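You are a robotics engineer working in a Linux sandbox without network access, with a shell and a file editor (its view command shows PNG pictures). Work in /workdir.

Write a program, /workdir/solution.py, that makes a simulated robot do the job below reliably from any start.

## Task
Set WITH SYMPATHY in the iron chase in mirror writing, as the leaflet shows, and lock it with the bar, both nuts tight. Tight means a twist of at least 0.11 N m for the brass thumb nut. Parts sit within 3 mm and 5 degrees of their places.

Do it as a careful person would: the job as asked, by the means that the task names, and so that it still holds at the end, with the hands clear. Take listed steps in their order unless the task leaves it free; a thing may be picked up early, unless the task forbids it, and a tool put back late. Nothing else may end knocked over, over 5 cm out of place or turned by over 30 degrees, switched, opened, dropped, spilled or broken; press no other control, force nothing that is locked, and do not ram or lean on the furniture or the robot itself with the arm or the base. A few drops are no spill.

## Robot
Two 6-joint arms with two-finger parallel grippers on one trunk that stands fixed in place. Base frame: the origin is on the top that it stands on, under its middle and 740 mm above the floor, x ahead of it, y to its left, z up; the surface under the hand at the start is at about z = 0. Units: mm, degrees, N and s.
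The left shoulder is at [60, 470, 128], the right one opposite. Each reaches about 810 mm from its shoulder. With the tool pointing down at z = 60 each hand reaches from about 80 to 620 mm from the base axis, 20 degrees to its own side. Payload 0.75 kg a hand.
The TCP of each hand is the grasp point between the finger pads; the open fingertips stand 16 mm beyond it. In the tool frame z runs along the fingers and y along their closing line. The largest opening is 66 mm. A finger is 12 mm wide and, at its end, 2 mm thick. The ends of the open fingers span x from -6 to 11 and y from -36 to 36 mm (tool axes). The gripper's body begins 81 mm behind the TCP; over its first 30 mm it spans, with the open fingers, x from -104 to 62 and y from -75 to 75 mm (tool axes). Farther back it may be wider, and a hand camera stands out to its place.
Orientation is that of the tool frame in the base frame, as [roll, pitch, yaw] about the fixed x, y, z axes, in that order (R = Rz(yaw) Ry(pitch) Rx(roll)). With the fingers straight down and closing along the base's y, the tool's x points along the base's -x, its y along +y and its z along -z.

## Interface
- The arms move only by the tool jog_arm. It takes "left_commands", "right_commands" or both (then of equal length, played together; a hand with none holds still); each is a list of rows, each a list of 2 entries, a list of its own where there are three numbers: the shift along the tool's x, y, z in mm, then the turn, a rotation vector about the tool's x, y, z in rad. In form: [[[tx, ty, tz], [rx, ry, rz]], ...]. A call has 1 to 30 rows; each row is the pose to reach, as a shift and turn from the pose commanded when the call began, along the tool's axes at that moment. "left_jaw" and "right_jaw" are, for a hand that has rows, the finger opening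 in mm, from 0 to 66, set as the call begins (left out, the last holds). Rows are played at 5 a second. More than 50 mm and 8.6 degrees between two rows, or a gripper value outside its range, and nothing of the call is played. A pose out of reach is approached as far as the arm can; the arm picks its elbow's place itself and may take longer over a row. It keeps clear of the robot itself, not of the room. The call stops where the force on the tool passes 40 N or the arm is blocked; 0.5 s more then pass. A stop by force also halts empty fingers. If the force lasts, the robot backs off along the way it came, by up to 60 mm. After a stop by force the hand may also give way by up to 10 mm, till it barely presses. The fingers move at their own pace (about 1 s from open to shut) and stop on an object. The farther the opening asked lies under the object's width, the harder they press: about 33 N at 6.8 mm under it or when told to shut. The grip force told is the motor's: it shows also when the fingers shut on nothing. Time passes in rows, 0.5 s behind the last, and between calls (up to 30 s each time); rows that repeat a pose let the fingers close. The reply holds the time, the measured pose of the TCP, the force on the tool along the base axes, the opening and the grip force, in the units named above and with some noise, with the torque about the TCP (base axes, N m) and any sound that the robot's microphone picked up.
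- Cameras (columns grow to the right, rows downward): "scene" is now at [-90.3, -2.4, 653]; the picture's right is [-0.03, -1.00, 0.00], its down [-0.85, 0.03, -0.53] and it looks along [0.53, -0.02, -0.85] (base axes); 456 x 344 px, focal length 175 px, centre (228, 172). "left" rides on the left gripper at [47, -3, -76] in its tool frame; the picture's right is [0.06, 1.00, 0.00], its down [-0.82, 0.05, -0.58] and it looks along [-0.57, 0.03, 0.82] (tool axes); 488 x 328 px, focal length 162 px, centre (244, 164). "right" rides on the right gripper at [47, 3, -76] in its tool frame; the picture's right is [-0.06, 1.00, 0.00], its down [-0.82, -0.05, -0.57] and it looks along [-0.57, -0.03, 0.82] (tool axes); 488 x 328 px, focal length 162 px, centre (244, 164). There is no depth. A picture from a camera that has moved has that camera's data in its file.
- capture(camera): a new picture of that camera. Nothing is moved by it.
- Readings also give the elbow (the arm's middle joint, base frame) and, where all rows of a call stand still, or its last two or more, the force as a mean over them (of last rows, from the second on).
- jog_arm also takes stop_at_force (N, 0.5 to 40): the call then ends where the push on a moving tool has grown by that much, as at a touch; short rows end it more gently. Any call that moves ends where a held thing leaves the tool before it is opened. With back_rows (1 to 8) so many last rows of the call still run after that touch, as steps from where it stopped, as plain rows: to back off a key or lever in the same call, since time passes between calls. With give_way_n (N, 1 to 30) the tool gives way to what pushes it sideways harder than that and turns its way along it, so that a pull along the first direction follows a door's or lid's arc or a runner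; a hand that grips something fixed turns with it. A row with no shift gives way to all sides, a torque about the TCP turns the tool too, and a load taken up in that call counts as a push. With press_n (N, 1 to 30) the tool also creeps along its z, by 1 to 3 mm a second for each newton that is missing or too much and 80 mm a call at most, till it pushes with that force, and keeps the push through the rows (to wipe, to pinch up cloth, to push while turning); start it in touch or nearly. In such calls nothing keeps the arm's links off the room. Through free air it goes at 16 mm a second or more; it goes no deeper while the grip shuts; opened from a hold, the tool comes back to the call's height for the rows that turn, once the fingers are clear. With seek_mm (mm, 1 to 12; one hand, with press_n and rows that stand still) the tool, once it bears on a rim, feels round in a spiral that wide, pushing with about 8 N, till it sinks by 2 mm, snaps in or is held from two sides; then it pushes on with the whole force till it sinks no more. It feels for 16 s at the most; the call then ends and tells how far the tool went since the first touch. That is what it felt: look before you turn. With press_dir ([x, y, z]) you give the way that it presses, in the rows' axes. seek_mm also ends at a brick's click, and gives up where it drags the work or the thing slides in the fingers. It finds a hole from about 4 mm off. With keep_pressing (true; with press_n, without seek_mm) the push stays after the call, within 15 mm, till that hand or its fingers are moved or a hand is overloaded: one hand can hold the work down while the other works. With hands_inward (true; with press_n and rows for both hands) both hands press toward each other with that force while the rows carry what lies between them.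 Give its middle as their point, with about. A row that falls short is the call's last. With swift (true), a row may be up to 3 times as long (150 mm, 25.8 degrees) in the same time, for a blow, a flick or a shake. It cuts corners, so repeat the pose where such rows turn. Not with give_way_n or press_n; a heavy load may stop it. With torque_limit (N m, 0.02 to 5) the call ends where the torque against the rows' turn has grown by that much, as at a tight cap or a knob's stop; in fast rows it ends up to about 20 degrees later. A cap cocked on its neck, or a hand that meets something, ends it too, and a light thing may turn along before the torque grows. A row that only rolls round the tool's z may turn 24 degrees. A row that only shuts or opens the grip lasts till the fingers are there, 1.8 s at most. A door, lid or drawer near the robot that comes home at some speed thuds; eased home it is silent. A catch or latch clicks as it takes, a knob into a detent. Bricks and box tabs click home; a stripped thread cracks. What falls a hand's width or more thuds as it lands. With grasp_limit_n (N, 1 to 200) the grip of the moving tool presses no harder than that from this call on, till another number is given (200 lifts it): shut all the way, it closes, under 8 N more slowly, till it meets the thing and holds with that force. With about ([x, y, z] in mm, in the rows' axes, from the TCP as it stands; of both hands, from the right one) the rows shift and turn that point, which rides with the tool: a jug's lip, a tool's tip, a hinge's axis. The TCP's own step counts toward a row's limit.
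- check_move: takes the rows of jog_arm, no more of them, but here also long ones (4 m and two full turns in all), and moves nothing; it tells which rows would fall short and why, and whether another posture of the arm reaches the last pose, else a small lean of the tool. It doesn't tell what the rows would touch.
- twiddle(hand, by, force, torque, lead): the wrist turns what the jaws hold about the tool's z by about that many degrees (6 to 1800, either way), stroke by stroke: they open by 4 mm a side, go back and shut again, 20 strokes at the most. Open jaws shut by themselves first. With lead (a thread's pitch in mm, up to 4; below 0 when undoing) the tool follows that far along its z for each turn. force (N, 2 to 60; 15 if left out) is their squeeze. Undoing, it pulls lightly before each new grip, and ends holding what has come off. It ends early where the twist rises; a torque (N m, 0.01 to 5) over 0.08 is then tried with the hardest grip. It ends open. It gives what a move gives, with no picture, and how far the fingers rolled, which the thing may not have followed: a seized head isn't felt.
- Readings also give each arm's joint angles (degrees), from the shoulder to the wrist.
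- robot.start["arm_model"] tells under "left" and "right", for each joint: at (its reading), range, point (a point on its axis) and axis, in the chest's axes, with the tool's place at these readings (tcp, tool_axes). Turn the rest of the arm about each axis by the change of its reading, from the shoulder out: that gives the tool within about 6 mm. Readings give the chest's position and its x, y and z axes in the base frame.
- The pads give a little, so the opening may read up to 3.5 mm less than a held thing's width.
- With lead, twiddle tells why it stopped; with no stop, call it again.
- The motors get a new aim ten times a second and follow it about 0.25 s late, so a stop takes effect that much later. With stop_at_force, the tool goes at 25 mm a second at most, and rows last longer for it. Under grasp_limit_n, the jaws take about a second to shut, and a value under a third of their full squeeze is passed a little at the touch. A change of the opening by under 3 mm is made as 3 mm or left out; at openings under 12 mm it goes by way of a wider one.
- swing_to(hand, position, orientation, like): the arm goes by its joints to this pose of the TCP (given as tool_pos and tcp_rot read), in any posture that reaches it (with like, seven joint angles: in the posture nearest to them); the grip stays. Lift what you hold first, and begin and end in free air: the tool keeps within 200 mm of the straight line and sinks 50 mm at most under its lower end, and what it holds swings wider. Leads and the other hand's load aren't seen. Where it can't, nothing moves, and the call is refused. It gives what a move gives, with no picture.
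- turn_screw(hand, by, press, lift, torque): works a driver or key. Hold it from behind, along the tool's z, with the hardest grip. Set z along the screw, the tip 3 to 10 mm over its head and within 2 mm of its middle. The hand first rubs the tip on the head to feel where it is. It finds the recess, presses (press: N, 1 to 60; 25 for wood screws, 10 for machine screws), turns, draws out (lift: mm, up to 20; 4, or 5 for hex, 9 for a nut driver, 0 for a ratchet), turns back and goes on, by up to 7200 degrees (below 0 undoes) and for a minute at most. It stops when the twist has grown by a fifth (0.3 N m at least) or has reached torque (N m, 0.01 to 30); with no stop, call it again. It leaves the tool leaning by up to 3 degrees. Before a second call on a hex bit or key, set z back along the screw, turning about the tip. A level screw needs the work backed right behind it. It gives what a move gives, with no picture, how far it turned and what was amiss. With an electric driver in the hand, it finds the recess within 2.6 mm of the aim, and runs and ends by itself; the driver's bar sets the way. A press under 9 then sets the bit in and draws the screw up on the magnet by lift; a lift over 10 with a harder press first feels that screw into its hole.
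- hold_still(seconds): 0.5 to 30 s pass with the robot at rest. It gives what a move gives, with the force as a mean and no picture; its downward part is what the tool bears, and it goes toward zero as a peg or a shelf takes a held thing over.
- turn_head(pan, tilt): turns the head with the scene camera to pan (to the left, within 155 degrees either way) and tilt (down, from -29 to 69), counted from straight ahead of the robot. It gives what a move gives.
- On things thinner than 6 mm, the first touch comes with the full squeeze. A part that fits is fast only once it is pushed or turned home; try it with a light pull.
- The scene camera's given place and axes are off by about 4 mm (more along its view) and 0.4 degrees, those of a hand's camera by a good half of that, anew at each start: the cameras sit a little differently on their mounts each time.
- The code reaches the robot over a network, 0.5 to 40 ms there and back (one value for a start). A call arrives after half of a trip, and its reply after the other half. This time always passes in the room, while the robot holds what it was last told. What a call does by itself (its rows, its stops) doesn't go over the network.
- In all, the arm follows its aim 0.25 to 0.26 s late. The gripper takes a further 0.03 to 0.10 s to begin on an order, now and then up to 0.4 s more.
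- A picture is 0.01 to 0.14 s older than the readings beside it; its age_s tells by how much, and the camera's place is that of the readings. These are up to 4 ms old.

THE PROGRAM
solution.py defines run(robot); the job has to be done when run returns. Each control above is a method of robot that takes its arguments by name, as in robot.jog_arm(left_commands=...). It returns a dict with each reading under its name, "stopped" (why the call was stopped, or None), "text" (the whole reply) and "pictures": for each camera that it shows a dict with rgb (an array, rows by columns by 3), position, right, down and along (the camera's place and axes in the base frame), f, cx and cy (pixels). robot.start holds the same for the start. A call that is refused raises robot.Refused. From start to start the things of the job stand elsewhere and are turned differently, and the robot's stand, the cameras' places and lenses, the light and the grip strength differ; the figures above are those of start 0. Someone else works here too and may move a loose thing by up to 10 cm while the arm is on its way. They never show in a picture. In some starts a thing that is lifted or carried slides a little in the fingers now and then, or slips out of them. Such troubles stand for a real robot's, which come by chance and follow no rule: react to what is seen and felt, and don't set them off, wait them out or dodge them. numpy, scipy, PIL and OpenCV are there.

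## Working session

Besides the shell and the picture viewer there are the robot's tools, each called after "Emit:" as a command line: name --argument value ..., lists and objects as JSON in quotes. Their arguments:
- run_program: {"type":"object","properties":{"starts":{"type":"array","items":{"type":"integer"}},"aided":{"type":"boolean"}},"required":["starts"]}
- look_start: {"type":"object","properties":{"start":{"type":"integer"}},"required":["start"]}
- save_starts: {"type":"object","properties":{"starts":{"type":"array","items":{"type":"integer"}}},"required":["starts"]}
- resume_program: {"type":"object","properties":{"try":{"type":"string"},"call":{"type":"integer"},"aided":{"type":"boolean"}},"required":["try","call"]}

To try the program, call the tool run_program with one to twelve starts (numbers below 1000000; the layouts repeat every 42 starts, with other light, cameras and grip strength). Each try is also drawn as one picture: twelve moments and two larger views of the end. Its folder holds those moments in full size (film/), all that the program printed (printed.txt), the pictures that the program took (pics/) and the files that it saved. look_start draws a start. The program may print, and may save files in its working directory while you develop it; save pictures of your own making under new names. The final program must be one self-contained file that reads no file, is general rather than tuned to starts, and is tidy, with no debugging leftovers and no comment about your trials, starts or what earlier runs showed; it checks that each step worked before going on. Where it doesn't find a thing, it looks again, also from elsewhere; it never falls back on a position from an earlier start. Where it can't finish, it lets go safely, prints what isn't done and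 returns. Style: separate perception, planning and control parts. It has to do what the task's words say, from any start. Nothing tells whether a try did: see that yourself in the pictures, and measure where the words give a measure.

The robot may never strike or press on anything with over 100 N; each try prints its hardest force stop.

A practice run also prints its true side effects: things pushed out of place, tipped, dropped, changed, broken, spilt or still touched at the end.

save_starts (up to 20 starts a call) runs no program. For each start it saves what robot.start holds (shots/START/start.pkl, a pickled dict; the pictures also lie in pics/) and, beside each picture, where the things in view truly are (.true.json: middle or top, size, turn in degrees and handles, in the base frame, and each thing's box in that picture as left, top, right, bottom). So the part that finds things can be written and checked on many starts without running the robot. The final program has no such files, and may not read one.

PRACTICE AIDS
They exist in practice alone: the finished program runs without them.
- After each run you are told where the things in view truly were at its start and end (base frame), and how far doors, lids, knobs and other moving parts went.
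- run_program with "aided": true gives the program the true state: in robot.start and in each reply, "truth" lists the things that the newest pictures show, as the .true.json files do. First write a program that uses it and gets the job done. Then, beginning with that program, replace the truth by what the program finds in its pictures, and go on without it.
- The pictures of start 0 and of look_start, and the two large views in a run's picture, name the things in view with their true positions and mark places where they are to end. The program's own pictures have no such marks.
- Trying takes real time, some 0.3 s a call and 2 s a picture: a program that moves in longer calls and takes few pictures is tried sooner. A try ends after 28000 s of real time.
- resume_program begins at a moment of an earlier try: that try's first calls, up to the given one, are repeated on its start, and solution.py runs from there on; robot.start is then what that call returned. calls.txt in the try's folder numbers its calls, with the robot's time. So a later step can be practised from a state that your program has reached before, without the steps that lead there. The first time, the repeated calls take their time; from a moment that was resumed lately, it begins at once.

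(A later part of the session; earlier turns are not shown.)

```bash
cd /workdir && cat dev/crop.py; python3 dev/crop.py 48 3034 195 290
```

```text
# crop.py run start t0 t1 [size] : central crops of pictures between two clock times, several runs separated by '/'
import sys; sys.path.insert(0,'/workdir/dev')
from replay import *
ims=[]
for a in ' '.join(sys.argv[1:]).split('/'):
    a=a.split()
    V=[v for v in views(rundir(a[0],a[1])) if float(a[2])<=v.clock<=float(a[3])]
    print([(v.clock,v.kind,v.call) for v in V])
    for v in V:
        im=pic(v,s=3); ims.append(im[3*70:3*250,3*124:3*364])
montage(ims[:6],2 if len(ims)<5 else 3,'/workdir/tmp/o.png')
[(199.7, 'rest', 171), (204.4, 'pick', 174), (220.6, 'held', 185), (228.0, 'rest', 192), (231.4, 'pick', 197), (245.2, 'held', 207), (260.1, 'held', 219), (267.2, 'rest', 226), (269.1, 'rest', 228), (270.6, 'rest', 230), (275.6, 'rest', 233), (277.9, 'rest', 235), (279.9, 'rest', 237), (284.2, 'rest', 239), (286.7, 'rest', 241), (288.1, 'rest', 243)]
```

```bash
cd /workdir && python3 dev/crop.py 48 3034 199 200 / 48 3034 245 246 / 48 3034 267 276
```

```text
[(199.7, 'rest', 171)]
[(245.2, 'held', 207)]
[(267.2, 'rest', 226), (269.1, 'rest', 228), (270.6, 'rest', 230), (275.6, 'rest', 233)]
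```

View /workdir/tmp/o.png

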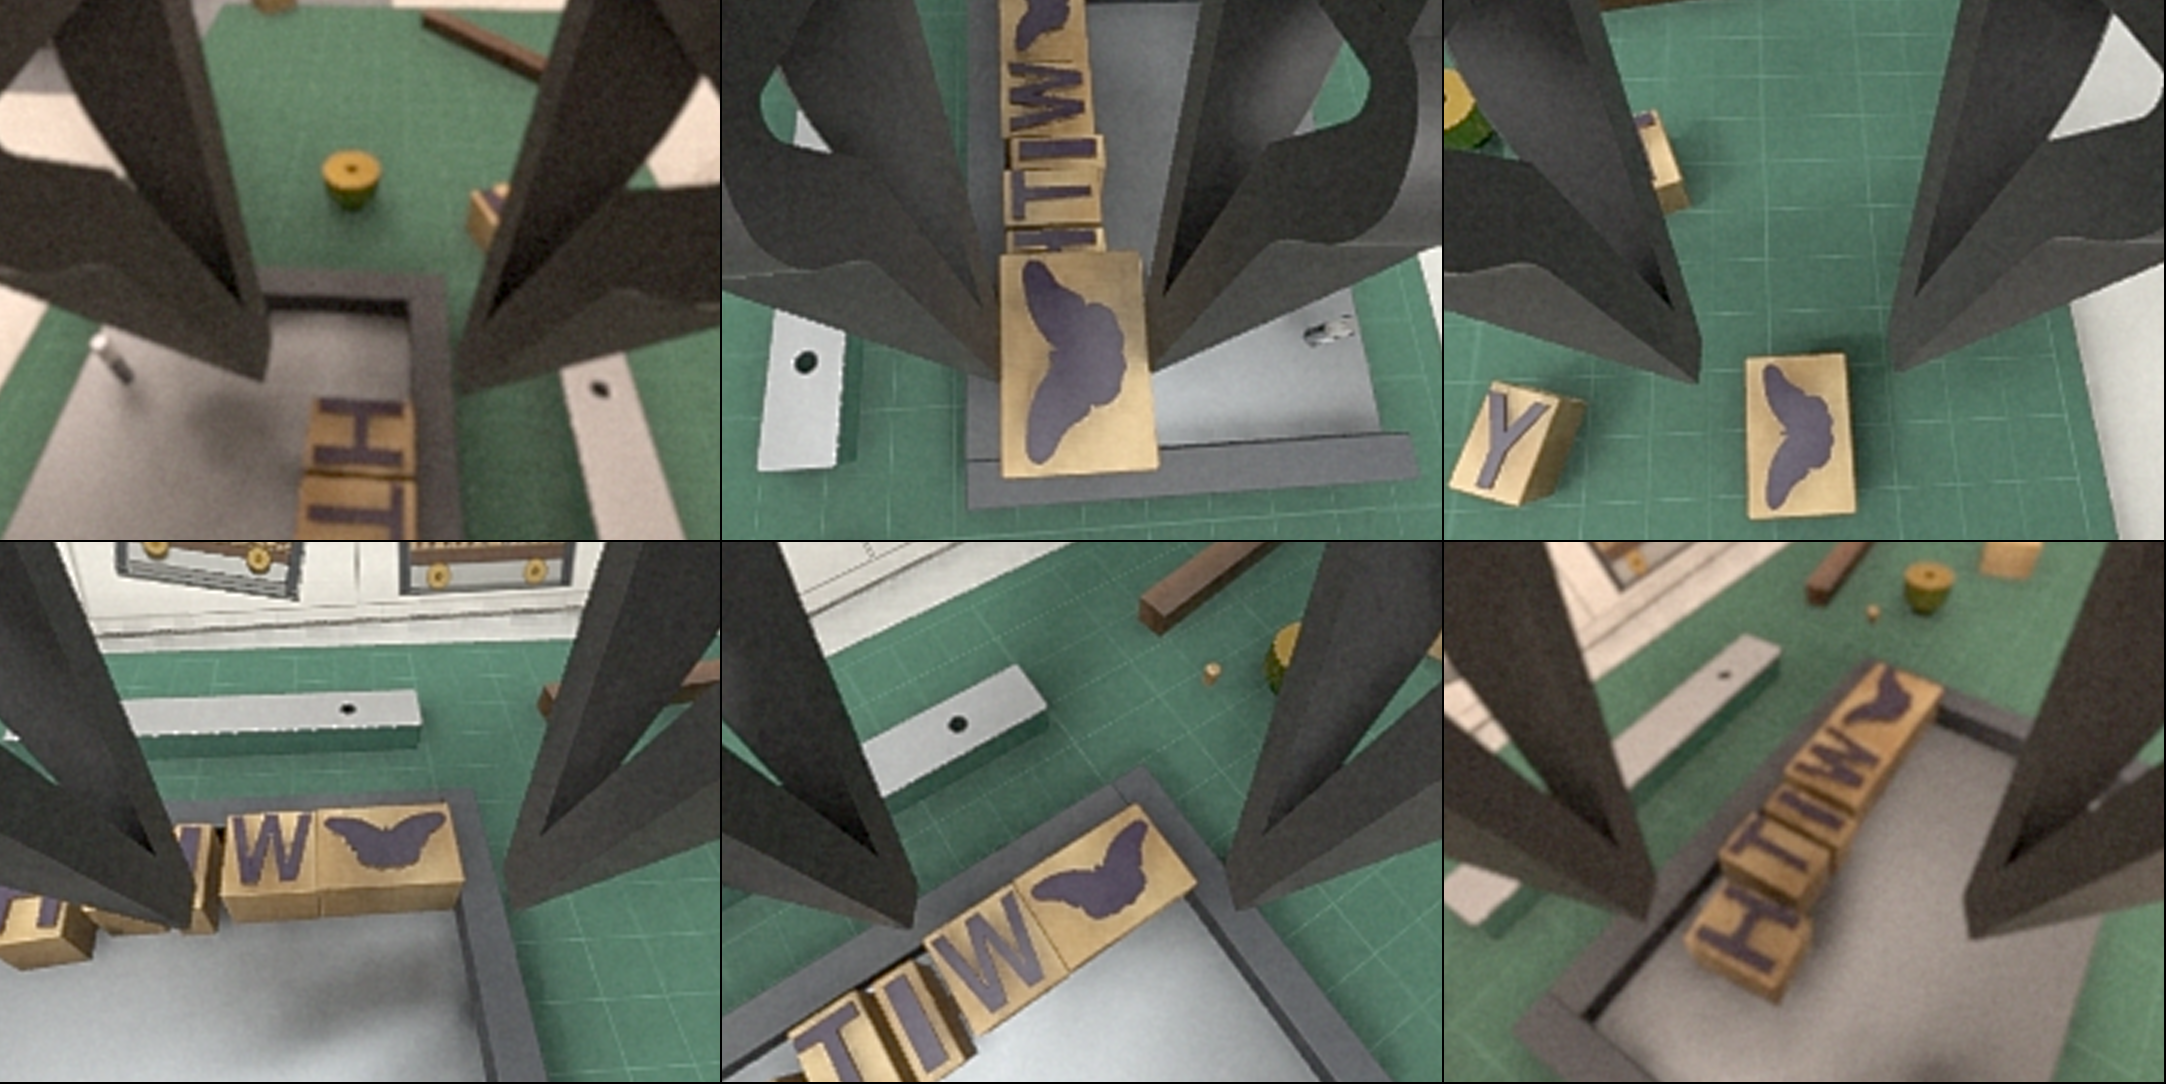

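```bash
cd /workdir && sed -n 202,262p runs/048_start3034/dev.txt | grep -v '  view' | cut -c1-170 | head -60; sed -n 262,366p runs/048_start3034/dev.txt | grep -E 'seed' | cut -c1-150 | head -60
```

```text
search H [-5.95 30.78 28.8 ]
    chase True 1 63 75 61 m0.84 [-42.16   0.16] 0.08
    chase True 0 56 56 56 m0.80 [-42.11   0.17] 0.07
   seed None [-22.85  45.88  23.  ] 0.88 butterfly(-12.0,28.8,28.8) y107 t180 m0.33 g-10 v3F? True
   seed None [-10.85  45.88  23.  ] 0.87 butterfly(-12.0,28.8,28.8) y-74 t180 m0.33 g-10 v3F? True
   seed None [ 1.15 17.88 23.  ] 0.87 butterfly(-12.3,29.3,35.9) y-74 t179 m0.30 g-15 v3? True
   seed None [-14.85  17.88  23.  ] 0.87 butterfly(-11.8,29.9,32.2) y-69 t151 m0.37 g-5 v3? True
   seed None [-14.85  29.88  23.  ] 0.78 butterfly(-12.0,28.7,28.8) y107 t180 m0.34 g-8 v3F? True
   seed None [-2.85 29.88 23.  ] 0.61 butterfly(-12.0,30.0,32.1) y111 t150 m0.36 g-7 v3? True
   seed None [-26.85  33.88  23.  ] 0.54 butterfly(-12.0,28.8,28.8) y-73 t180 m0.34 g-9 v3F? True
   seed None [-10.85   5.88  23.  ] 0.41 butterfly(-11.6,28.8,28.8) y108 t180 m0.35 g-6 v3F? True
   seed None [ 1.15  5.88 23.  ] 0.39 butterfly(-11.7,28.4,37.2) y-72 t145 m0.33 g-14 v3? True
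   seed None [-22.85  57.88  23.  ] 0.37 butterfly(-12.1,30.0,28.8) y109 t180 m0.29 g-17 v3F? True
   seed None [-10.85  57.88  23.  ] 0.37 butterfly(-10.2,31.7,35.8) y109 t130 m0.35 g-10 v3? True
   seed None [13.15 17.88 23.  ] 0.36 W(-10.9,27.9,46.2) y-177 t138 m0.36 g-6 v3? True
bench 
    chase(-42.1,0.2,20.3) y0 t0 m0.88 g367 v7F 
    bar(71.4,0.1,18.5) y0 t0 m0.79 g186 v7F 
    nut(26.0,-176.8,21.5) y-1 t0 m0.90 g153 v7F 
    nut(-17.0,159.1,21.5) y-1 t0 m0.78 g93 v7F 
    strip(92.9,-230.8,17.4) y9 t0 m0.95 g299 v7F 
    strip(81.7,298.4,17.4) y42 t0 m0.81 g215 v7F 
    S(-94.7,154.9,22.5) y-90 t0 m0.75 g152 v7F 
    Y(-89.8,-214.8,22.5) y-107 t0 m0.87 g217 v7F 
    Y(-40.8,-369.8,22.5) y-30 t0 m0.88 g217 v7F 
    T(3.0,-248.8,22.5) y-71 t0 m0.87 g186 v7F 
    P(-152.5,-136.9,17.9) y-115 t29 m0.76 g155 v7 
    A(-95.8,393.3,22.5) y-50 t0 m0.73 g167 v7F 
    M(54.7,136.3,22.5) y21 t0 m0.64 g124 v7F 
    H(-156.6,-373.7,16.3) y88 t23 m0.77 g209 v7 
    butterfly(-4.9,-63.6,28.8) y-90 t0 m0.91 g48 v1F 
    W(-5.6,-26.9,28.8) y-89 t0 m0.84 g41 v1F 
    butterfly(-91.2,-299.0,22.5) y0 t0 m0.92 g47 v1F 
    I(-8.4,-1.4,28.8) y90 t0 m0.88 g28 v1F
    chase True 0 63 61 61 m0.80 [-42.12   0.23] 0.07
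    chase True 1 36 42 42 m0.85 [-42.09  -0.12] -0.18
   seed None [ 3.15 15.88 23.  ] 0.91 butterfly(-13.3,30.2,31.7) y106 t160 m0.37 g-4 v3? True
   seed None [-20.85  43.88  23.  ] 0.88 butterfly(-13.6,30.8,32.1) y105 t157 m0.40 g2 v5? True
   seed None [-12.85  15.88  23.  ] 0.86 butterfly(-13.3,29.9,30.9) y106 t164 m0.45 g11 v4? True
   seed None [-8.85 43.88 23.  ] 0.83 butterfly(-12.9,31.2,28.8) y105 t180 m0.41 g3 v4F? True
   seed None [-12.85  31.88  23.  ] 0.77 butterfly(-13.6,30.3,30.8) y-75 t164 m0.44 g9 v4? True
   seed None [-0.85 27.88 23.  ] 0.68 butterfly(-13.5,30.4,30.5) y105 t164 m0.44 g10 v4? True
   seed None [-24.85  31.88  23.  ] 0.64 butterfly(-13.3,30.1,30.7) y106 t164 m0.46 g12 v4? True
study butterfly(-13.3,30.1,30.7) y106 t164 m0.46 g12 v4?
   -> butterfly(-13.5,30.3,29.7) y-75 t166 m0.38 g-6 v7? butterfly(-13.6,31.6,27.4) y-76 t179 m0.41 g4 v7?
bench 
    chase(-42.1,-0.1,20.3) y-0 t0 m0.88 g367 v7F 
    bar(72.1,0.0,18.5) y-0 t0 m0.83 g178 v5F 
    nut(26.0,-176.8,21.5) y-1 t0 m0.90 g153 v7F 
    nut(-17.1,158.7,21.5) y-0 t0 m0.74 g47 v4F 
   seed None [-5. 16. 23.] 0.86 butterfly(-14.0,31.7,28.8) y-76 t180 m0.43 g11 v7F? True
   seed None [-25.  44.  23.] 0.86 butterfly(-14.0,31.7,28.8) y105 t180 m0.43 g13 v7F? True
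   seed None [-13.  48.  23.] 0.83 butterfly(-14.1,31.8,28.8) y104 t180 m0.43 g13 v7F? True
   seed None [  3. 508.  12.] 0.82 I(1.1,509.7,5.9) y87 t90 m0.23 g-30 v5F? True
   seed None [-17.  20.  23.] 0.81 butterfly(-12.9,30.2,28.8) y105 t180 m0.42 g10 v7F? True
   seed None [-5. 28. 23.] 0.77 butterfly(-14.0,31.6,28.8) y104 t180 m0.42 g10 v7F? True
   seed None [-21.  32.  23.] 0.74 butterfly(-13.5,30.6,28.8) y-75 t180 m0.43 g12 v7F? True
   seed None [-97. 512.  12.] 0.64 I(-95.0,510.7,5.6) y-39 t45 m0.21 g-46 v6? False
   seed None [ -9. 504.  12.] 0.64 I(1.0,510.1,5.8) y87 t90 m0.22 g-32 v5F? True
   seed None [-1. 40. 23.] 0.61 butterfly(-13.3,31.5,28.8) y-78 t180 m0.42 g10 v7F? True
   seed None [ 15. 508.  12.] 0.55 I(2.8,509.9,2.6) y-70 t59 m0.26 g-32 v5? False
   seed None [-281.  368.   12.] 0.53 I(-266.4,365.6,11.5) y-90 t0 m0.28 g-19 v3F? True
   seed None [-101.  500.   12.] 0.51 I(-94.4,511.0,6.0) y145 t44 m0.23 g-43 v5? True
   seed None [-5.  4. 23.] 0.43 butterfly(-12.6,30.0,28.8) y105 t180 m0.42 g9 v7F? True
   seed None [ 7. 20. 23.] 0.43 butterfly(-13.9,32.1,28.7) y-74 t169 m0.45 g20 v7? True
   seed None [-313.  476.   12.] 0.42 butterfly(-304.9,491.0,15.9) y11 t94 m0.39 g1 v1? True
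   seed None [-269.  368.   12.] 0.41 I(-265.0,362.7,20.5) y-101 t132 m0.35 g-6 v3? True
   seed None [ -9. 492.  12.] 0.40 I(3.1,510.2,1.7) y96 t53 m0.29 g-26 v5? False
   seed None [  3. 496.  12.] 0.40 I(1.0,509.7,5.9) y-44 t90 m0.23 g-31 v5F? True
   seed None [-285.  472.   12.] 0.39 butterfly(-291.2,475.1,20.2) y-27 t140 m0.35 g-1 v1? True
   seed None [-257.  500.   12.] 0.38 butterfly(-280.8,489.5,22.6) y79 t148 m0.35 g-0 v1? False
   seed None [-269.  504.   12.] 0.37 butterfly(-287.6,495.0,11.5) y176 t0 m0.34 g-1 v1F? False
   seed None [-93. 524.  12.] 0.36 I(-95.3,510.9,4.7) y139 t46 m0.21 g-46 v6? False
```

```bash
cd /workdir && grep -nE '^(move|HOME|TROUBLE|mend|search|study|trouble)|   ->' runs/048_start3036/dev.txt | cut -c1-170 | sed -n '75,190p'
```

```text
808:trouble the fingers did not get round a part
809:TROUBLE the fingers did not get round a part
810:move 18 nut(-191.3,116.1,10.5) y9 t180 m0.77 g150 v8F left cost 5.7 open 40 tilt 40 roll 0 [-71.06 198.81  25.43]
812:search nut [-191.31  116.1    10.5 ]
839:trouble the nut was not where it had been seen
840:TROUBLE the nut was not where it had been seen
841:move 18 nut(-191.3,116.0,10.5) y-8 t180 m0.83 g62 v3F left cost 7.0 open 40 tilt 40 roll 0 [-71.06 198.81  25.43]
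843:search nut [-191.31  115.97   10.5 ]
870:trouble the nut was not where it had been seen
871:TROUBLE the nut was not where it had been seen
872:move 18 nut(-191.3,116.0,10.5) y-7 t180 m0.83 g61 v3F left cost 10.2 open 40 tilt 40 roll 0 [-71.06 198.81  25.43]
874:search nut [-191.3   116.04   10.5 ]
901:trouble the nut was not where it had been seen
902:TROUBLE the nut was not where it had been seen
903:move 18 nut(-191.3,116.1,10.5) y7 t180 m0.77 g54 v3F left cost 8.7 open 40 tilt 40 roll 0 [-71.06 198.81  25.43]
905:search nut [-191.27  116.14   10.5 ]
932:trouble the nut was not where it had been seen
933:TROUBLE the nut was not where it had been seen
934:move 18 nut(-191.3,116.0,10.5) y-6 t180 m0.81 g59 v3F left cost 13.8 open 40 tilt 40 roll 0 [-71.06 198.81  25.43]
936:search nut [-191.32  116.02   10.5 ]
963:trouble the nut was not where it had been seen
964:TROUBLE the nut was not where it had been seen
965:move 18 nut(-191.3,116.0,10.5) y-6 t180 m0.81 g59 v3F left cost 16.6 open 40 tilt 40 roll 0 [-71.06 198.81  25.43]
967:search nut [-191.31  116.04   10.5 ]
994:trouble the nut was not where it had been seen
995:TROUBLE the nut was not where it had been seen
1017:mend []
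1018:move 18 nut(-191.2,116.1,10.5) y-4 t180 m0.78 g54 v3F left cost 2.6 open 40 tilt 10 roll 0 [-69.  200.   21.5]
1024:trouble the left arm was stopped: stopped in row 1 (left hand): the held thing left the tool; the commanded pose is now the measured one
1025:search nut [-161.93  138.1    93.48]
1078:TROUBLE the left arm was stopped: stopped in row 1 (left hand): the held thing left the tool; the commanded pose is now the measured one
1079:move 18 nut(-206.1,144.9,10.5) y-4 t180 m0.75 g69 v5F left cost 6.8 open 40 tilt 40 roll 0 [-71.06 198.81  25.43]
1081:search nut [-206.1  144.9   10.5]
1108:trouble the nut was not where it had been seen
1109:TROUBLE the nut was not where it had been seen
1110:move 18 nut(-206.0,144.9,10.5) y3 t180 m0.81 g59 v3F left cost 6.3 open 40 tilt 40 roll 0 [-70.19 197.94  25.43]
1116:trouble the left arm was stopped: stopped in row 1 (left hand): the held thing left the tool; the commanded pose is now the measured one
1123:study nut(-68.3,199.2,23.8) y-116 t90 m0.37 g-2 v1F?
1125:   -> nut(-73.8,196.0,23.8) y-114 t90 m0.26 g-38 v4F? nut(-74.8,182.9,32.4) y131 t135 m0.37 g-8 v4?
1126:search nut [-69.  200.   23.8]
1153:TROUBLE the left arm was stopped: stopped in row 1 (left hand): the held thing left the tool; the commanded pose is now the measured one
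1154:move 18 nut(-76.9,189.9,23.8) y-118 t90 m0.65 g38 v3F left cost 6.9 open 40 tilt 40 roll 0 [-47.01 198.25  22.56]
1160:trouble the left arm was stopped: stopped in row 3 (left hand): the held thing left the tool; the commanded pose is now the measured one
1161:search nut [-82.83 181.95  54.76]
1188:TROUBLE the left arm was stopped: stopped in row 3 (left hand): the held thing left the tool; the commanded pose is now the measured one
1189:move 18 nut(-86.7,187.4,23.8) y-86 t90 m0.68 g37 v3F left cost 6.2 open 40 tilt 40 roll 0 [-47.01 198.25  22.56]
1197:move 18 nut(-48.9,199.7,21.5) y60 t0 m0.85 g22 v1F left cost 0.6 open 40 tilt 0 roll 0 direct
1218:trouble the left arm was stopped: out of reach
1222:TROUBLE the left arm was stopped: out of reach
1244:mend []
1266:mend []
1267:move 18 nut(-71.4,198.0,21.5) y-0 t0 m0.85 g27 v1F left cost 0.6 open 40 tilt 0 roll 0 direct
1269:search nut [-71.43 197.95  21.5 ]
1296:trouble the nut was not where it had been seen
1297:TROUBLE the nut was not where it had been seen
1298:move 18 nut(-68.3,204.5,21.5) y3 t0 m0.92 g60 v3F left cost 0.6 open 40 tilt 0 roll 0 direct
1356:trouble the left arm was stopped: out of reach
1357:search nut [-55.37  76.97  66.98]
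1386:TROUBLE the left arm was stopped: out of reach
1408:mend []
1409:move 18 nut(-43.1,120.5,21.5) y-6 t180 m0.80 g76 v3F left cost 5.5 open 40 tilt 40 roll 0 [-71.06 173.81  25.43]
1411:search nut [-43.12 120.49  21.5 ]
1440:trouble the nut was not where it had been seen
1441:TROUBLE the nut was not where it had been seen
1442:move 18 nut(-43.0,120.7,21.5) y-0 t180 m0.81 g67 v3F left cost 5.6 open 40 tilt 40 roll 0 [-48.06 173.81  25.43]
1449:move 18 nut(-47.0,170.4,23.8) y29 t90 m0.71 g25 v1F left cost 1.3 open 40 tilt 0 roll 0 [-23.  200.   23.8]
1451:search nut [-46.98 170.45  23.8 ]
1479:trouble the nut was not where it had been seen
1480:TROUBLE the nut was not where it had been seen
1481:move 18 nut(-42.9,178.1,23.8) y-149 t90 m0.65 g33 v3F left cost 1.3 open 40 tilt 0 roll 0 [-23.  200.   23.8]
1512:mend []
1513:move 18 nut(-23.9,202.2,23.8) y-119 t90 m0.80 g19 v1F left cost 5.8 open 40 tilt 40 roll 0 [-47.75 223.99  22.56]
1515:trouble the nut was not where it had been seen
1516:TROUBLE the nut was not where it had been seen
1517:move 18 nut(-22.6,207.0,23.8) y-120 t90 m0.80 g19 v1F left cost 8.7 open 40 tilt 40 roll 0 [-47.75 223.99  22.56]
1524:move 18 nut(-46.7,227.8,21.5) y29 t0 m0.85 g22 v1F left cost 0.6 open 40 tilt 0 roll 0 direct
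1562:trouble the grip on the nut failed
1563:TROUBLE the grip on the nut failed
1566:search nut [-88.41  54.31  47.73]
1622:TROUBLE the nut is not on its stud
1623:move 18 nut(-97.4,96.9,40.0) y6 t2 m0.81 g56 v4 left cost 0.9 open 40 tilt 2 roll 0 direct
1630:trouble the nut is not seen in the fingers
1634:TROUBLE the nut is not seen in the fingers
1656:mend []
1657:move 18 nut(-16.2,218.5,21.5) y-92 t0 m0.83 g23 v1F left cost 0.6 open 40 tilt 0 roll 0 direct
1693:trouble a move of the left arm was refused: row 1 steps farther than a row can; nothing moved
1697:TROUBLE a move of the left arm was refused: row 1 steps farther than a row can; nothing moved
1719:mend []
1720:move 18 nut(-93.3,175.7,21.5) y-61 t0 m0.86 g28 v1F left cost 0.7 open 40 tilt 0 roll 0 direct
1722:search nut [-93.33 175.68  21.5 ]
1749:trouble the nut was not where it had been seen
1750:TROUBLE the nut was not where it had been seen
1751:move 18 nut(-92.6,183.7,21.5) y3 t0 m0.90 g58 v3F left cost 0.7 open 40 tilt 0 roll 0 direct
1753:search nut [-92.58 183.7   21.5 ]
1780:trouble the nut was not where it had been seen
1781:TROUBLE the nut was not where it had been seen
1782:move 18 nut(-92.6,183.7,21.5) y2 t0 m0.87 g53 v3F left cost 0.7 open 40 tilt 0 roll 0 direct
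1787:trouble the left arm was stopped: stopped in row 4 (left hand): the held thing left the tool; the commanded pose is now the measured one
1788:search nut [-93.56 184.18  93.01]
1815:TROUBLE the left arm was stopped: stopped in row 4 (left hand): the held thing left the tool; the commanded pose is now the measured one
1837:mend []
1838:move 18 nut(-87.8,175.0,23.8) y-59 t90 m0.74 g46 v3F left cost 2.2 open 40 tilt 0 roll 0 [-46.  250.   23.8]
1849:move 18 nut(-46.1,250.3,23.8) y-148 t90 m0.65 g19 v1F left cost 5.3 open 40 tilt 40 roll 0 [-24.01 223.25  22.56]
1851:search nut [-46.07 250.34  23.8 ]
1903:trouble the nut was not where it had been seen
1904:TROUBLE the nut was not where it had been seen
1905:move 18 nut(-46.5,250.5,23.8) y31 t90 m0.60 g24 v4F left cost 5.3 open 40 tilt 40 roll 0 [-23.   222.98  22.56]
1910:trouble the nut has turned in the fingers
1917:study nut(-0.2,251.6,23.7) y156 t79 m0.55 g8 v1
1919:   -> nut(2.2,250.2,24.2) y156 t76 m0.33 g-21 v4? nut(8.4,248.2,28.5) y-16 t53 m0.35 g-11 v4?
1920:search nut [  0.  250.   23.8]
1947:TROUBLE the nut has turned in the fingers
1969:mend []
```

```bash
cd /workdir && grep -nE '^(move|HOME|TROUBLE|mend|search|study|trouble)|   ->' runs/048_start3036/dev.txt | cut -c1-170 | sed -n '52,76p'; grep -n 'HOME 17' runs/048_start3036/dev.txt
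```

```text
501:HOME 11 A [-2.59  2.33  0.    0.    0.    1.12] t 692.6 cpu 45
502:move 12 T(94.8,-317.1,22.5) y134 t0 m0.87 g202 v7F right cost 1.7 open 44 tilt 10 roll 0 direct
516:HOME 12 T [-0.39  0.65  0.    0.    0.   -0.03] t 723.0 cpu 46
517:move 13 H(-172.1,-254.5,11.5) y107 t0 m0.78 g183 v7F right cost 4.3 open 44 tilt 10 roll 0 direct
531:HOME 13 H [-0.35  0.75  0.    0.    0.   -0.01] t 751.9 cpu 46
532:move 14 Y(-122.9,-174.6,22.5) y54 t0 m0.86 g177 v7F right cost 3.4 open 44 tilt 20 roll 0 direct
548:HOME 14 Y [-1.43  0.34  0.    0.01 -0.    0.15] t 781.2 cpu 47
549:move 15 strip(-48.9,-377.2,17.4) y51 t0 m0.94 g231 v7F right cost 1.3 open 28 tilt 12 roll 0 direct
572:HOME 15 strip [-0.08 -0.03  0.   -0.    0.   -0.16] t 823.0 cpu 48
594:mend []
595:move 16 bar(71.9,0.4,18.5) y-0 t0 m0.90 g273 v7F left cost 1.3 open 36 tilt 12 roll 0 direct
632:HOME 16 bar [-0.14  0.27  0.   -0.    0.   -0.09] t 876.1 cpu 50
633:move 17 nut(-45.8,-198.9,21.5) y-7 t0 m0.92 g134 v7F right cost 1.0 open 40 tilt 0 roll 0 direct
638:trouble the right arm was stopped: stopped in row 4 (right hand): the held thing left the tool; the commanded pose is now the measured one
639:search nut [ -41.28 -200.94   94.35]
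648:study nut(-78.3,-181.7,27.9) y-84 t135 m0.49 g22 v3?
650:   -> nut(-78.2,-181.7,27.8) y-84 t133 m0.41 g8 v6? nut(-82.9,-186.2,23.8) y180 t90 m0.39 g-3 v6F?
700:TROUBLE the right arm was stopped: stopped in row 4 (right hand): the held thing left the tool; the commanded pose is now the measured one
722:mend []
723:move 17 nut(-78.7,-186.9,23.8) y88 t90 m0.66 g30 v3F right cost 6.4 open 40 tilt 40 roll 0 [ -47.01 -223.25   22.56]
731:move 17 nut(-44.3,-225.3,21.5) y-60 t0 m0.85 g21 v1F right cost 0.9 open 40 tilt 0 roll 0 direct
798:HOME 17 nut [0. 0. 0. 0. 0. 0.] t 1090.1 cpu 56
799:move 18 nut(-191.2,116.3,10.5) y9 t180 m0.77 g150 v7F left cost 5.7 open 40 tilt 40 roll 0 [-70.19 197.94  25.43]
808:trouble the fingers did not get round a part
809:TROUBLE the fingers did not get round a part
798:HOME 17 nut [0. 0. 0. 0. 0. 0.] t 1090.1 cpu 56
```

```bash
cd /workdir && cat src/70_arm.py
```

```text
# ======================================================================================================
# Control
# ======================================================================================================

LEVERS = np.array([25.0, 25.0, 55.0])
DIP = 3 * DEG
# A strip looks square, but its sides are 13 and 14 mm apart. A grip that reads less than this is across the 13.
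STRIP_NARROW = 12.35


class Trouble(Exception):
    """A step didn't go as planned."""


class Arm:
    """Moves one arm to true poses, allowing for its calibration and its joints' sag and friction."""

    def __init__(self, robot, name, base):
        self.robot, self.name = robot, name
        start, picture = robot.start, robot.start['pictures'][name]
        self.chain = Chain(start['arm_model'][name], start['chest position'])
        self.calibration = Calibration(self.chain, base, inverse(self.chain.start) @ reported_pose(picture),
                                       (picture['f'], picture['cx'], picture['cy']))
        self.joints, self.bias, self.anchor = PARKED, np.zeros(6), np.eye(4)
        self._read(start)
        self.aim, self.in_step, self.parked = self.joints, False, False
        self.load = self.held = None

    def tool_at(self, joints):
        return self.anchor @ self.calibration.tool(joints)

    def tool(self):
        return self.tool_at(self.joints)

    def solve(self, tool):
        return self.calibration.joints(inverse(self.anchor) @ tool)

    def _read(self, reply):
        rotation = Rotation.from_euler('xyz', reply[self.name + '_tcp_rot'], degrees=True).as_matrix()
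        joints = self.chain.solve(pose(rotation, reply[self.name + '_tool_pos']))
        self.joints = self.joints if np.isnan(joints).any() else joints
        self.opening, self.reply = reply[self.name + '_opening'], reply

    def _lag(self, joints, direction):
        """Where the joints come to rest, counted from their aim, after moving in these directions."""
        load = np.sin(joints[1])
        sag = np.array([0, 0.6 + 0.65 * load, 0.52, 0, -0.04, 0])
        friction = np.array([0.13, 0.44 + 0.47 * load, 0.38, 0.13, 0.19, 0.18])
        return (sag - direction * friction) * DEG + self.bias

    def swing(self, posture):
        """Goes to a posture by the joints, which works from a stretched arm too. A refusal leaves the arm as it is."""
        aim = posture - self._lag(posture, 0)
        frame = self.chain.forward(aim)
        angles = Rotation.from_matrix(frame[:3, :3]).as_euler('xyz', degrees=True)
        with contextlib.suppress(self.robot.Refused):
            self._read(self.robot.swing_to(hand=self.name, position=frame[:3, 3].tolist(), orientation=angles.tolist(),
                                           like=self.reply[self.name + '_joint angles']))
            self.aim, self.in_step = aim, True

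    def resume_aim(self):
        """After a stop the commanded pose isn't known; this sets it anew where the arm stands."""
        if not self.in_step:
            self.swing(self.joints)

    def _rows(self, aims):
        """The rows for these aims; their turns run on past half a circle."""
        origin, rows, last = inverse(self.chain.forward(self.aim)), [], np.zeros(3)
        for aim in aims:
            step = origin @ self.chain.forward(aim)
            vector = turn_vector(step[:3, :3])
            last = min(vector, vector - 2 * np.pi * unit(vector), key=lambda choice: np.linalg.norm(choice - last))
            rows.append([step[:3, 3].tolist(), last.tolist()])
        return {self.name + '_commands': rows}

    def permits(self, path):
        """Asks the robot whether the hand stays well clear of its own arm on a path that folds that arm."""
        path = np.array(path)
        if folding(path).max() < 142 * DEG:
            return True
        some = path[np.unique(np.linspace(0, len(path) - 1, 29).round().astype(int))]
        some[:, 2] += 1.2 * DEG
        try:
            return "the robot's body" not in self.robot.check_move(**self._rows(some))['text']
        except self.robot.Refused:
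            return True

    def play(self, aims, **options):
        """Plays a list of joint aims as rows."""
        for first in range(0, len(aims), 30):
            batch = aims[first:first + 30]
            try:
                self._read(self.robot.jog_arm(**self._rows(batch), **options))
            except self.robot.Refused as refusal:
                raise Trouble(f'a move of the {self.name} arm was refused: {refusal}')
            self.aim = batch[-1]
            if self.reply['stopped'] or 'out of reach' in self.reply['text']:
                self.aim, self.in_step = self.joints, False
                raise Trouble(f"the {self.name} arm was stopped: {self.reply['stopped'] or 'out of reach'}")

    def follow(self, path, step=70.0, free=True, rest=0, **options):
        """Goes through the postures of a path, at most step mm a row, starting and ending gently."""
        if self.chain.slack(np.array(path)).min() < -6 * DEG:
            raise Trouble(f'the {self.name} arm cannot reach that far')
        corners = [self.joints] + list(path)
        dense = np.vstack([np.linspace(a, b, 10, endpoint=False) for a, b in zip(corners, corners[1:])] + [corners[-1]])
        frames = [self.chain.forward(joints) for joints in dense]
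        gaps = np.array([difference(b, a) for a, b in zip(frames, frames[1:])])
        lengths = np.maximum(np.linalg.norm(gaps[:, :3], axis=1), 230 * np.linalg.norm(gaps[:, 3:], axis=1))
        along = np.r_[0, np.cumsum(lengths + 1e-6)]
        count = int(np.ceil(along[-1] / step + 0.8))
        speeds = np.minimum(1, np.minimum(np.arange(1, count + 1) * 0.6, np.arange(count, 0, -1) * 0.4))
        marks = np.cumsum(speeds) / speeds.sum() * along[-1]
        postures = np.array([np.interp(marks, along, column) for column in dense.T]).T
        direction, aims = np.zeros(6), []
        for before, after in zip([self.joints] + list(postures), postures):
            direction = np.clip(direction + (after - before) / (0.08 * DEG), -1, 1)
            aims.append(after - self._lag(after, direction))
        self.play(aims + aims[-1:] * rest, swift=step > 22, **options)
        if free:
            moved = np.abs(direction) > 0.9
            self.bias += 0.3 * moved * np.clip(self.joints - postures[-1], -0.5 * DEG, 0.5 * DEG)

    def line(self, target):
        """The postures along the straight way from the tool's pose to a target."""
        start = self.tool()
        gap = difference(target, start)
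        count = 1 + int(max(np.linalg.norm(gap[:3]) / 15, np.linalg.norm(gap[3:]) / (8 * DEG)))
        return [self.solve(nudged(start, gap * i / count)) for i in range(1, count + 1)]

    def reach(self, target, step=20.0, **options):
        self.follow(self.line(target), step, **options)

    def creep(self, target, step=5.0):
        """A slow straight move that may end in touch with something."""
        self.reach(target, step, free=False, stop_at_force=22)

    def miss(self, target, give=0.0, joints=None):
        """How far the tool is from a pose; heights within give count as right."""
        gap = difference(target, self.tool_at(self.joints if joints is None else joints))
        return max(np.hypot(np.linalg.norm(gap[:2]), max(abs(gap[2]) - give, 0)), np.linalg.norm(gap[3:] * LEVERS))

    def _correction(self, target, tolerance, give):
        """A posture near enough to a pose, if it can be by moving the wrist alone, whose joints are the finest."""
        tool, weights = self.tool(), np.r_[1, 1, 1 / (1 + give / tolerance), LEVERS]
        slopes = np.array([difference(self.tool_at(self.joints + 1e-4 * axis), tool) for axis in np.eye(6)])
        slopes *= weights / 1e-4
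        for coarse in ([], [0], [2], [1], [0, 2], [0, 1], [0, 1, 2]):
            goal, used = self.joints.copy(), coarse + [3, 4, 5]
            goal[used] += np.linalg.lstsq(slopes[used].T, difference(target, tool) * weights, rcond=None)[0]
            if self.miss(target, 0.8 * give, goal) < 0.7 * tolerance:
                break
        return goal

    def settle(self, target, tolerance, give=0.5, tries=6):
        """Closes in on a near pose: joints that are well off are made to slip, the others to creep."""
        for _ in range(tries):
            if self.miss(target, give) < tolerance:
                break
            goal = self._correction(target, tolerance, give)
            push = np.clip((goal - self.joints) / (0.1 * DEG), -1, 1)
            kick, rest = goal - self._lag(goal, push), goal - self._lag(goal, 0)
            before = self.joints  #dev
            self.play([(self.aim + kick) / 2, kick, kick, (kick + rest) / 2, rest, rest])
            self.bias += 0.3 * (np.abs(push) == 1) * np.clip(self.joints - goal, -0.3 * DEG, 0.3 * DEG)
            rep(self, f'      settle {(goal - before) / DEG} {(self.joints - before) / DEG}', target)  #dev
        return self.miss(target, give)

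    def set_jaw(self, width):
        """Moves the fingers while the joints are aimed so that they neither press nor slip."""
        self.resume_aim()
        rest = self.joints - self._lag(self.joints, 0)
        self.play([(self.aim + rest) / 2, rest])
        self.play([rest] * 2, **{self.name + '_jaw': float(np.clip(width, 0, 66))})

    def roll_range(self):
        """How far the wrist can roll each way where it stands."""
        ends = []
        for limit in (-165 * DEG, 165 * DEG):
            paths = [np.linspace(self.joints, np.r_[self.joints[:5], angle], 20)
                     for angle in np.linspace(limit, self.joints[5], 10)]
            ends.append(next(filter(self.permits, paths), paths[-1])[-1, 5])
        return ends

    def twist(self):
        """The torque on the wrist's roll in N m, from how far that joint trails its aim, less its friction."""
        return 0.145 * ((self.aim[5] - self.joints[5]) / DEG - 0.4)

    def look(self):
        """Takes a hand picture; where the mat places it, that also corrects the tool's pose nearby."""
        picture = self.robot.capture(camera=self.name)['pictures'][self.name]
        view = self.calibration.locate(picture, self.opening, self.load is None)
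        self.joints = view.joints
        self.anchor = view.frame @ inverse(self.calibration.tool(view.joints) @ self.calibration.mount)
        if self.load:
            self.load.frame = self.tool() @ self.held
        self.robot.note('view', hand=self.name, frame=view.frame, lens=view.lens, located=view.located, kind=KIND[0], mount=self.calibration.mount, opening=self.opening)  #dev
        return view
```

```bash
cd /workdir && sed -n '799,842p' runs/048_start3036/dev.txt | cut -c1-190 | grep -v '^    [a-zA-Z]*(' ; echo ...; sed -n '1197,1222p;1298,1357p' runs/048_start3036/dev.txt | cut -c1-190 | grep -v '^    [a-zA-Z]*('
```

```text
move 18 nut(-191.2,116.3,10.5) y9 t180 m0.77 g150 v7F left cost 5.7 open 40 tilt 40 roll 0 [-70.19 197.94  25.43]
    pick 0.2515616867859069 nut(-191.3,116.1,10.5) y9 t180 m0.82 g27 v0?
      settle [ 0.    0.    0.    0.29  0.85 -0.96] [-0.13  0.04 -0.1   0.24  0.83 -0.76] t 1098.2 [-0.2 -0.9  1.7  0.2  0.4 -0.3] F [-1.6, 1.6, -0.7] o 40.0 0.0
    at t 1100.2 [ 2.4 -2.4  1.3 -0.3  0.3  0.4] F [4.0, -0.1, 13.3] o 40.1 0.7
      settle [-0.54  0.    0.    1.06  0.24 -1.06] [-0.32 -0.17 -0.11  0.91  0.21 -0.53] t 1101.9 [ 1.9 -0.9  1.6  0.3 -0.1 -0.2] F [-2.0, 2.8, 1.7] o 40.0 0.1
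      settle [ 0.    0.    0.59 -0.46 -0.43  0.42] [ 0.16 -0.03  0.19 -0.56 -0.25  0.55] t 1103.6 [ 2.  -1.7  1.6 -0.3  0.1  0. ] F [2.8, 0.0, 4.0] o 40.3 1.1
      settle [-0.53  0.    0.    0.93  0.04 -1.33] [-0.3  -0.05 -0.23  0.53  0.03 -1.01] t 1105.3 [ 1.9 -2.   1.8  0.4 -0.3  0.1] F [0.4, 2.0, 3.7] o 40.0 0.0
      settle [ 0.    0.    0.6  -0.19 -0.3   0.56] [ 0.1  -0.12  0.25 -0.27 -0.27  0.55] t 1107.0 [ 1.9 -2.   1.7 -0.1 -0.3  0.1] F [0.4, 1.1, 2.1] o 39.8 0.2
      settle [-0.49  0.    0.    0.97  0.11 -1.23] [-0.27 -0.09 -0.18  0.54  0.04 -0.99] t 1108.7 [ 1.8 -2.   2.   0.6 -0.7  0.2] F [0.4, 1.5, 6.1] o 40.1 0.6
trouble the fingers did not get round a part
TROUBLE the fingers did not get round a part
move 18 nut(-191.3,116.1,10.5) y9 t180 m0.77 g150 v8F left cost 5.7 open 40 tilt 40 roll 0 [-71.06 198.81  25.43]
    pick None nut(-191.2,115.2,10.5) y9 t180 m0.34 g-3 v0?
search nut [-191.31  116.1    10.5 ]
  view left [-155.37   95.36  119.79] True 45 [-1.71  0.77  0.19  0.18  0.11 -0.06]
  view left [-152.34  123.19  119.26] True 45 [-0.53  0.63 -0.31  0.23 -0.01  0.04]
  view left [-153.08  124.47  119.14] True 45 [0.64 0.98 0.12 0.18 0.02 0.12]
     stances 28 62
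   seed nut [-194.11  113.3    12.  ] 0.50 nut(-191.3,116.0,10.5) y-8 t180 m0.83 g62 v3F True
bench 
trouble the nut was not where it had been seen
TROUBLE the nut was not where it had been seen
move 18 nut(-191.3,116.0,10.5) y-8 t180 m0.83 g62 v3F left cost 7.0 open 40 tilt 40 roll 0 [-71.06 198.81  25.43]
    pick None nut(-190.8,114.5,10.5) y-8 t180 m0.34 g-3 v0?
...
move 18 nut(-48.9,199.7,21.5) y60 t0 m0.85 g22 v1F left cost 0.6 open 40 tilt 0 roll 0 direct
    pick 1.3547499703387968 nut(-48.6,199.7,21.5) y63 t0 m0.92 g27 v0?
    at t 1308.6 [-0.7 -0.1  0.3 -0.   0.2  0.1] F [-0.1, -0.1, 1.6] o 40.3 0.0
    shut t 1310.8 [-0.7  0.2 -0.4 -0.2  0.4  0. ] F [0.6, -1.4, -0.2] o 24.5 32.9
    held m0.41 n57 3 [ 2.82  0.07 -2.51  0.01 12.1  -0.01] 24.5
    chase True 1 16 29 29 m0.77 [-41.8   -0.74] 0.14
    held m0.41 n56 0 [ 0.21 -0.   -0.02 -0.01 -0.82  0.01] 24.5
    chase True 0 20 23 23 m0.72 [-41.82  -0.75] 0.14
      settle [ 0.41  0.    0.   -0.3   0.06  0.73] [ 0.13 -0.03  0.02 -0.35  0.09  0.79] t 1320.6 [-2.  -0.9  0.8  0.1  0.2 -0.3] F [-1.7, -0.2, 1.2] o 24.5 33.0
      settle [ 0.    0.    0.    0.68  0.07 -0.6 ] [ 0.01 -0.03  0.03  0.33  0.02 -0.42] t 1322.3 [-1.  -0.3  1.1  0.1 -0.1 -0. ] F [-0.1, -1.3, -0.3] o 24.5 33.0
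      settle [ 0.    0.    0.    0.33  0.01 -0.17] [-0.02  0.02 -0.03  0.1   0.04 -0.06] t 1324.0 [-0.8 -0.3  1.2  0.2 -0.2 -0. ] F [0.3, -1.5, -1.0] o 24.5 32.9
      settle [ 0.    0.    0.    0.27  0.02 -0.14] [ 0.18  0.01 -0.01 -0.    0.01 -0.02] t 1325.7 [ 0.4  0.3  1.2  0.2 -0.2  0.2] F [0.2, -0.1, -0.6] o 24.5 32.9
      settle [ 0.    0.    0.   -0.15 -0.04  0.23] [ 0.   -0.02  0.03  0.   -0.01  0.  ] t 1327.4 [ 0.4  0.4  1.2  0.2 -0.2  0.2] F [0.4, -0.1, -0.7] o 24.5 33.6
      settle [ 0.    0.    0.   -0.16 -0.07  0.23] [0. 0. 0. 0. 0. 0.] t 1329.2 [ 0.4  0.4  1.2  0.2 -0.2  0.2] F [-0.9, -0.9, -0.5] o 24.5 32.7
    over t 1329.2 [ 0.4  0.4  1.2  0.2 -0.2  0.2] F [-0.9, -0.9, -0.5] o 24.5 32.7
    peck t 1331.0 [ 4.5  1.2  0.3 -0.3 -0.2  0.2] F [0.3, 1.7, 9.9] o 24.3 32.8
    held m0.49 n56 3 [-1.35  0.06 -0.22  0.02 11.67 -0.02] 24.3
    chase True 0 21 24 24 m0.73 [-41.83  -0.78] 0.15
    holes [ 3.6  55.76  1.43]
    held m0.55 n54 3 [-0.79  0.04 -0.29  0.02 10.68 -0.02] 24.1
    chase True 0 13 17 17 m0.66 [-41.85  -0.78] 0.15
trouble the left arm was stopped: out of reach
    held m0.47 n55 0 [ 0.16  0.04  0.06  0.01  1.33 -0.01] 24.1
    down t 1348.2 [ 0.3  0.9  0.4  0.3 -0.2 -0.1] F [0.4, -0.1, 1.4] o 24.1 32.5
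    rest nut(-71.4,198.0,21.5) y-0 t0 m0.85 g27 v1F [-2.43 -2.05  0.   -0.   -0.   -0.09]
TROUBLE the left arm was stopped: out of reach
move 18 nut(-68.3,204.5,21.5) y3 t0 m0.92 g60 v3F left cost 0.6 open 40 tilt 0 roll 0 direct
    pick 0.5365159947126944 nut(-68.6,204.6,21.5) y2 t0 m0.87 g24 v0?
    at t 1378.4 [-0.1 -0.3  1.2 -0.2 -0.2 -0.1] F [-0.1, -0.3, 2.2] o 40.0 0.0
    shut t 1380.6 [ 0.1  0.1  1.2 -0.2 -0.2 -0.3] F [0.9, -0.9, 0.9] o 24.5 33.1
    held m0.42 n48 0 [ 0.21  0.05  0.1   0.03  0.2  -0.01] 24.5
    chase True 1 13 32 32 m0.80 [-41.83  -0.79] 0.11
    held m0.41 n48 0 [ 0.21  0.04 -0.1   0.04 -0.88 -0.  ] 24.5
    chase True 1 17 24 24 m0.83 [-41.76  -1.47] 0.20
      settle [ 0.42  0.    0.   -0.75 -0.32  0.99] [ 0.39 -0.06  0.36 -0.79 -0.39  0.98] t 1388.5 [-1.1  1.4 -0.3 -0.1 -0.   0. ] F [-1.1, 1.6, -1.2] o 24.5 33.4
      settle [ 0.    0.    0.    0.1  -0.5  -0.03] [ 0.    0.05 -0.05  0.11 -0.8   0.05] t 1390.2 [ 0.6 -1.1 -0.4 -0.7 -0.5 -0.1] F [-0.3, -0.9, -0.5] o 24.5 32.9
      settle [ 0.    0.    0.   -0.01  0.36 -0.08] [ 0.01  0.02  0.01 -0.    0.07  0.01] t 1391.9 [ 0.5 -0.8 -0.6 -0.7 -0.4 -0.1] F [0.6, -1.8, -0.9] o 24.5 32.6
      settle [ 0.    0.    0.   -0.03  0.27 -0.07] [ 0.02 -0.04  0.11 -0.    0.24  0.02] t 1393.6 [-0.   0.5 -0.8 -0.4 -0.3 -0.1] F [0.8, -0.7, -2.4] o 24.5 33.4
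      settle [ 0.    0.    0.   -0.07 -0.12 -0.05] [-0.01 -0.03  0.03  0.    0.   -0.11] t 1395.3 [-0.1  0.6 -0.7 -0.4 -0.3  0. ] F [-0.4, 0.6, -0.2] o 24.5 33.5
      settle [ 0.    0.    0.   -0.06 -0.16  0.04] [ 0.03 -0.01  0.02 -0.11 -0.11  0.18] t 1397.0 [-0.1  0.3 -0.7 -0.5 -0.2 -0.1] F [0.6, -0.7, -0.4] o 24.5 32.8
    over t 1397.0 [-0.1  0.3 -0.7 -0.5 -0.2 -0.1] F [0.6, -0.7, -0.4] o 24.5 32.8
    peck t 1398.6 [ 0.5 -0.6 -1.7 -0.5 -0.1  0. ] F [-0.8, 1.6, 7.9] o 24.5 33.0
    held m0.49 n54 13 [ 3.72  0.11 -3.96  0.05 -6.47  0.02] 24.5
    chase True 0 21 24 24 m0.79 [-41.8   -1.46] 0.20
    holes [-1.69 53.    2.72]
    held m0.53 n58 15 [ 3.72  0.06 -4.6   0.04  7.81  0.01] 24.5
    chase True 0 22 22 23 m0.80 [-41.8   -1.46] 0.19
      settle [-2.95 -0.12  0.42  8.57 -1.38 -6.77] [-3.47 -0.43  0.37  7.91 -1.12 -6.47] t 1402.4 [-4.7 -4.1  4.4 -1.   0.2 -0.6] F [-2.3, -1.4, 2.8] o 24.5 33.5
      settle [ 0.49  0.58  0.    0.76  0.23 -0.47] [-0.1   0.02 -0.03  0.23  0.21 -0.3 ] t 1404.1 [-5.  -3.6  4.4 -0.7  0.2 -0.5] F [-2.5, -1.9, -1.8] o 24.5 33.3
      settle [ 0.59  0.58  0.    0.53  0.06 -0.17] [ 0.01  0.13 -0.12  0.11  0.09 -0.14] t 1405.8 [-4.5 -3.6  4.  -0.6  0.1 -0.4] F [-2.0, -2.1, 4.3] o 24.5 32.9
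      settle [ 0.58  0.    0.78  0.42 -0.96 -0.04] [ 0.02 -0.14  0.24  0.   -0.4  -0.09] t 1407.5 [-4.3 -3.7  3.9 -0.9 -0.  -0.3] F [-4.2, -1.0, 5.4] o 24.5 32.8
      settle [0.56 0.52 0.   0.41 0.2  0.05] [ 0.01  0.04 -0.07 -0.    0.12  0.11] t 1409.2 [-4.3 -3.6  3.9 -0.8  0.  -0.4] F [-4.1, -0.9, 5.0] o 24.5 33.5
      settle [ 0.56  0.52  0.    0.42  0.17 -0.06] [-0.1   0.19 -0.3   0.22  0.41 -0.2 ] t 1411.0 [-4.3 -3.7  3.9 -0.4 -0.  -0.4] F [-4.5, 0.3, 5.2] o 24.5 33.1
    over t 1411.0 [-4.3 -3.7  3.9 -0.4 -0.  -0.4] F [-4.5, 0.3, 5.2] o 24.5 33.1
    peck t 1413.1 [-4.1 -3.8  4.1 -0.9 -0.3 -0.9] F [-5.8, 4.3, 20.6] o 24.5 32.9
    held m0.49 n60 3 [ 0.22  0.06 -2.53  0.04 12.99 -0.02] 24.5
    chase True 1 18 23 24 m0.84 [-41.7   -0.99] 0.12
    holes [-7.67 49.09  7.28]
    held m0.55 n63 3 [ 2.07  0.07 -4.08  0.01 10.67 -0.01] 24.1
    chase True 0 24 25 25 m0.79 [-41.73  -1.01] 0.11
      settle [-3.46  1.78 -0.54 11.51  2.96 -8.68] [-4.79  1.76 -0.33 10.95  2.96 -8.48] t 1417.7 [-10.   -6.8   2.3  -0.9  -0.1  -1.4] F [-8.4, -1.4, 7.3] o 24.1 33.2
      settle [ 1.57  0.    0.41  0.03 -0.21  0.11] [ 0.02 -0.22  0.33  0.05 -0.45  0.23] t 1419.4 [-9.9 -6.7  2.3 -1.1 -0.1 -1.8] F [-7.0, -4.5, 6.1] o 24.1 32.8
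      settle [ 1.46  0.38  0.    0.18  0.38 -0.26] [ 0.   -0.06  0.08  0.02 -0.05 -0.38] t 1421.1 [-9.9 -6.5  2.4 -1.3 -0.2 -1.5] F [-5.6, -3.4, 3.6] o 24.1 33.3
      settle [1.46 0.39 0.   0.18 0.32 0.06] [-0.06  0.15 -0.16  0.13  0.25 -0.  ] t 1422.8 [-9.8 -6.5  2.3 -1.  -0.3 -1.5] F [-7.6, -1.8, 5.9] o 24.1 32.7
      settle [ 1.52  0.34  0.   -0.01  0.28  0.17] [ 0.02  0.06 -0.11 -0.06  0.16 -0.04] t 1424.5 [-9.9 -6.4  2.3 -1.  -0.3 -1.4] F [-6.8, -4.9, 6.2] o 24.1 33.4
      settle [1.51 0.33 0.   0.02 0.26 0.29] [ 0.03  0.17 -0.28 -0.12  0.33  0.21] t 1426.3 [-9.8 -6.5  2.3 -0.7 -0.2 -1.3] F [-7.7, -2.8, 5.8] o 24.1 33.4
    over t 1426.3 [-9.8 -6.5  2.3 -0.7 -0.2 -1.3] F [-7.7, -2.8, 5.8] o 24.1 33.4
    peck t 1428.8 [-7.7 -5.7  0.2 -0.4 -0.4 -1.4] F [-10.5, 0.1, 21.1] o 21.8 33.3
    held m0.59 n57 12 [-5.03  0.08  1.    0.01  4.1  -0.01] 21.8
    chase True 1 14 20 20 m0.80 [-41.88  -0.82] -0.30
    holes [-5.56 49.9   1.34]
    held m0.61 n52 0 [ 0.13  0.13 -0.42 -0.    2.39  0.  ] 21.6
    chase False 1 -4 4 7 m0.46 [-42.43  -0.69] 0.02
      settle [-0.89  0.    0.45  2.52  1.09 -2.47] [-0.76  0.22  0.26  2.64  0.82 -2.37] t 1432.3 [ 1.5 -1.4 -0.5 -0.5 -0.1 -0.2] F [-2.0, -4.3, 1.3] o 21.4 33.2
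      settle [ 0.    0.    0.   -0.46  0.4   0.25] [ 0.94  0.14 -0.03 -0.02  0.91  0.23] t 1434.0 [ 7.2  5.1 -0.6  0.5 -0.   1. ] F [-3.2, 3.2, 1.4] o 21.4 33.3
      settle [-1.2   0.    0.    0.14 -0.21 -0.47] [-0.13  0.05  0.01  0.28 -0.13 -0.32] t 1435.7 [ 7.3  4.3 -0.7  0.4 -0.3  0.9] F [-1.3, 0.4, 1.2] o 21.4 33.6
      settle [-1.12  0.    0.   -0.02 -0.07 -0.26] [-0.   -0.03  0.09  0.04 -0.1   0.04] t 1437.4 [ 7.3  4.4 -0.9  0.4 -0.3  0.8] F [0.2, -0.4, 0.9] o 21.4 33.1
      settle [-1.14  0.    0.    0.03 -0.08 -0.42] [-0.05  0.03  0.01  0.09  0.03 -0.09] t 1439.1 [ 7.2  4.4 -1.   0.4 -0.4  0.8] F [-0.9, 1.0, 1.2] o 21.4 32.7
      settle [-1.12  0.    0.    0.01 -0.1  -0.39] [-0.18 -0.    0.14  0.46 -0.07 -0.63] t 1440.8 [ 7.2  4.2 -1.   0.3 -0.9  0.9] F [-0.9, -0.2, 1.9] o 21.4 33.2
    over t 1440.8 [ 7.2  4.2 -1.   0.3 -0.9  0.9] F [-0.9, -0.2, 1.9] o 21.4 33.2
    peck t 1442.9 [ 7.2  4.2  1.4  0.4 -1.2  0.7] F [-5.1, 5.2, 20.7] o 21.4 32.7
    held m0.59 n52 10 [-4.32  0.05  4.66  0.01  8.16 -0.03] 21.4
    chase True 1 2 17 17 m0.84 [-41.7   -0.76] -0.53
    holes [ 6.46 59.17 -0.67]
trouble the left arm was stopped: out of reach
search nut [-55.37  76.97  66.98]
```

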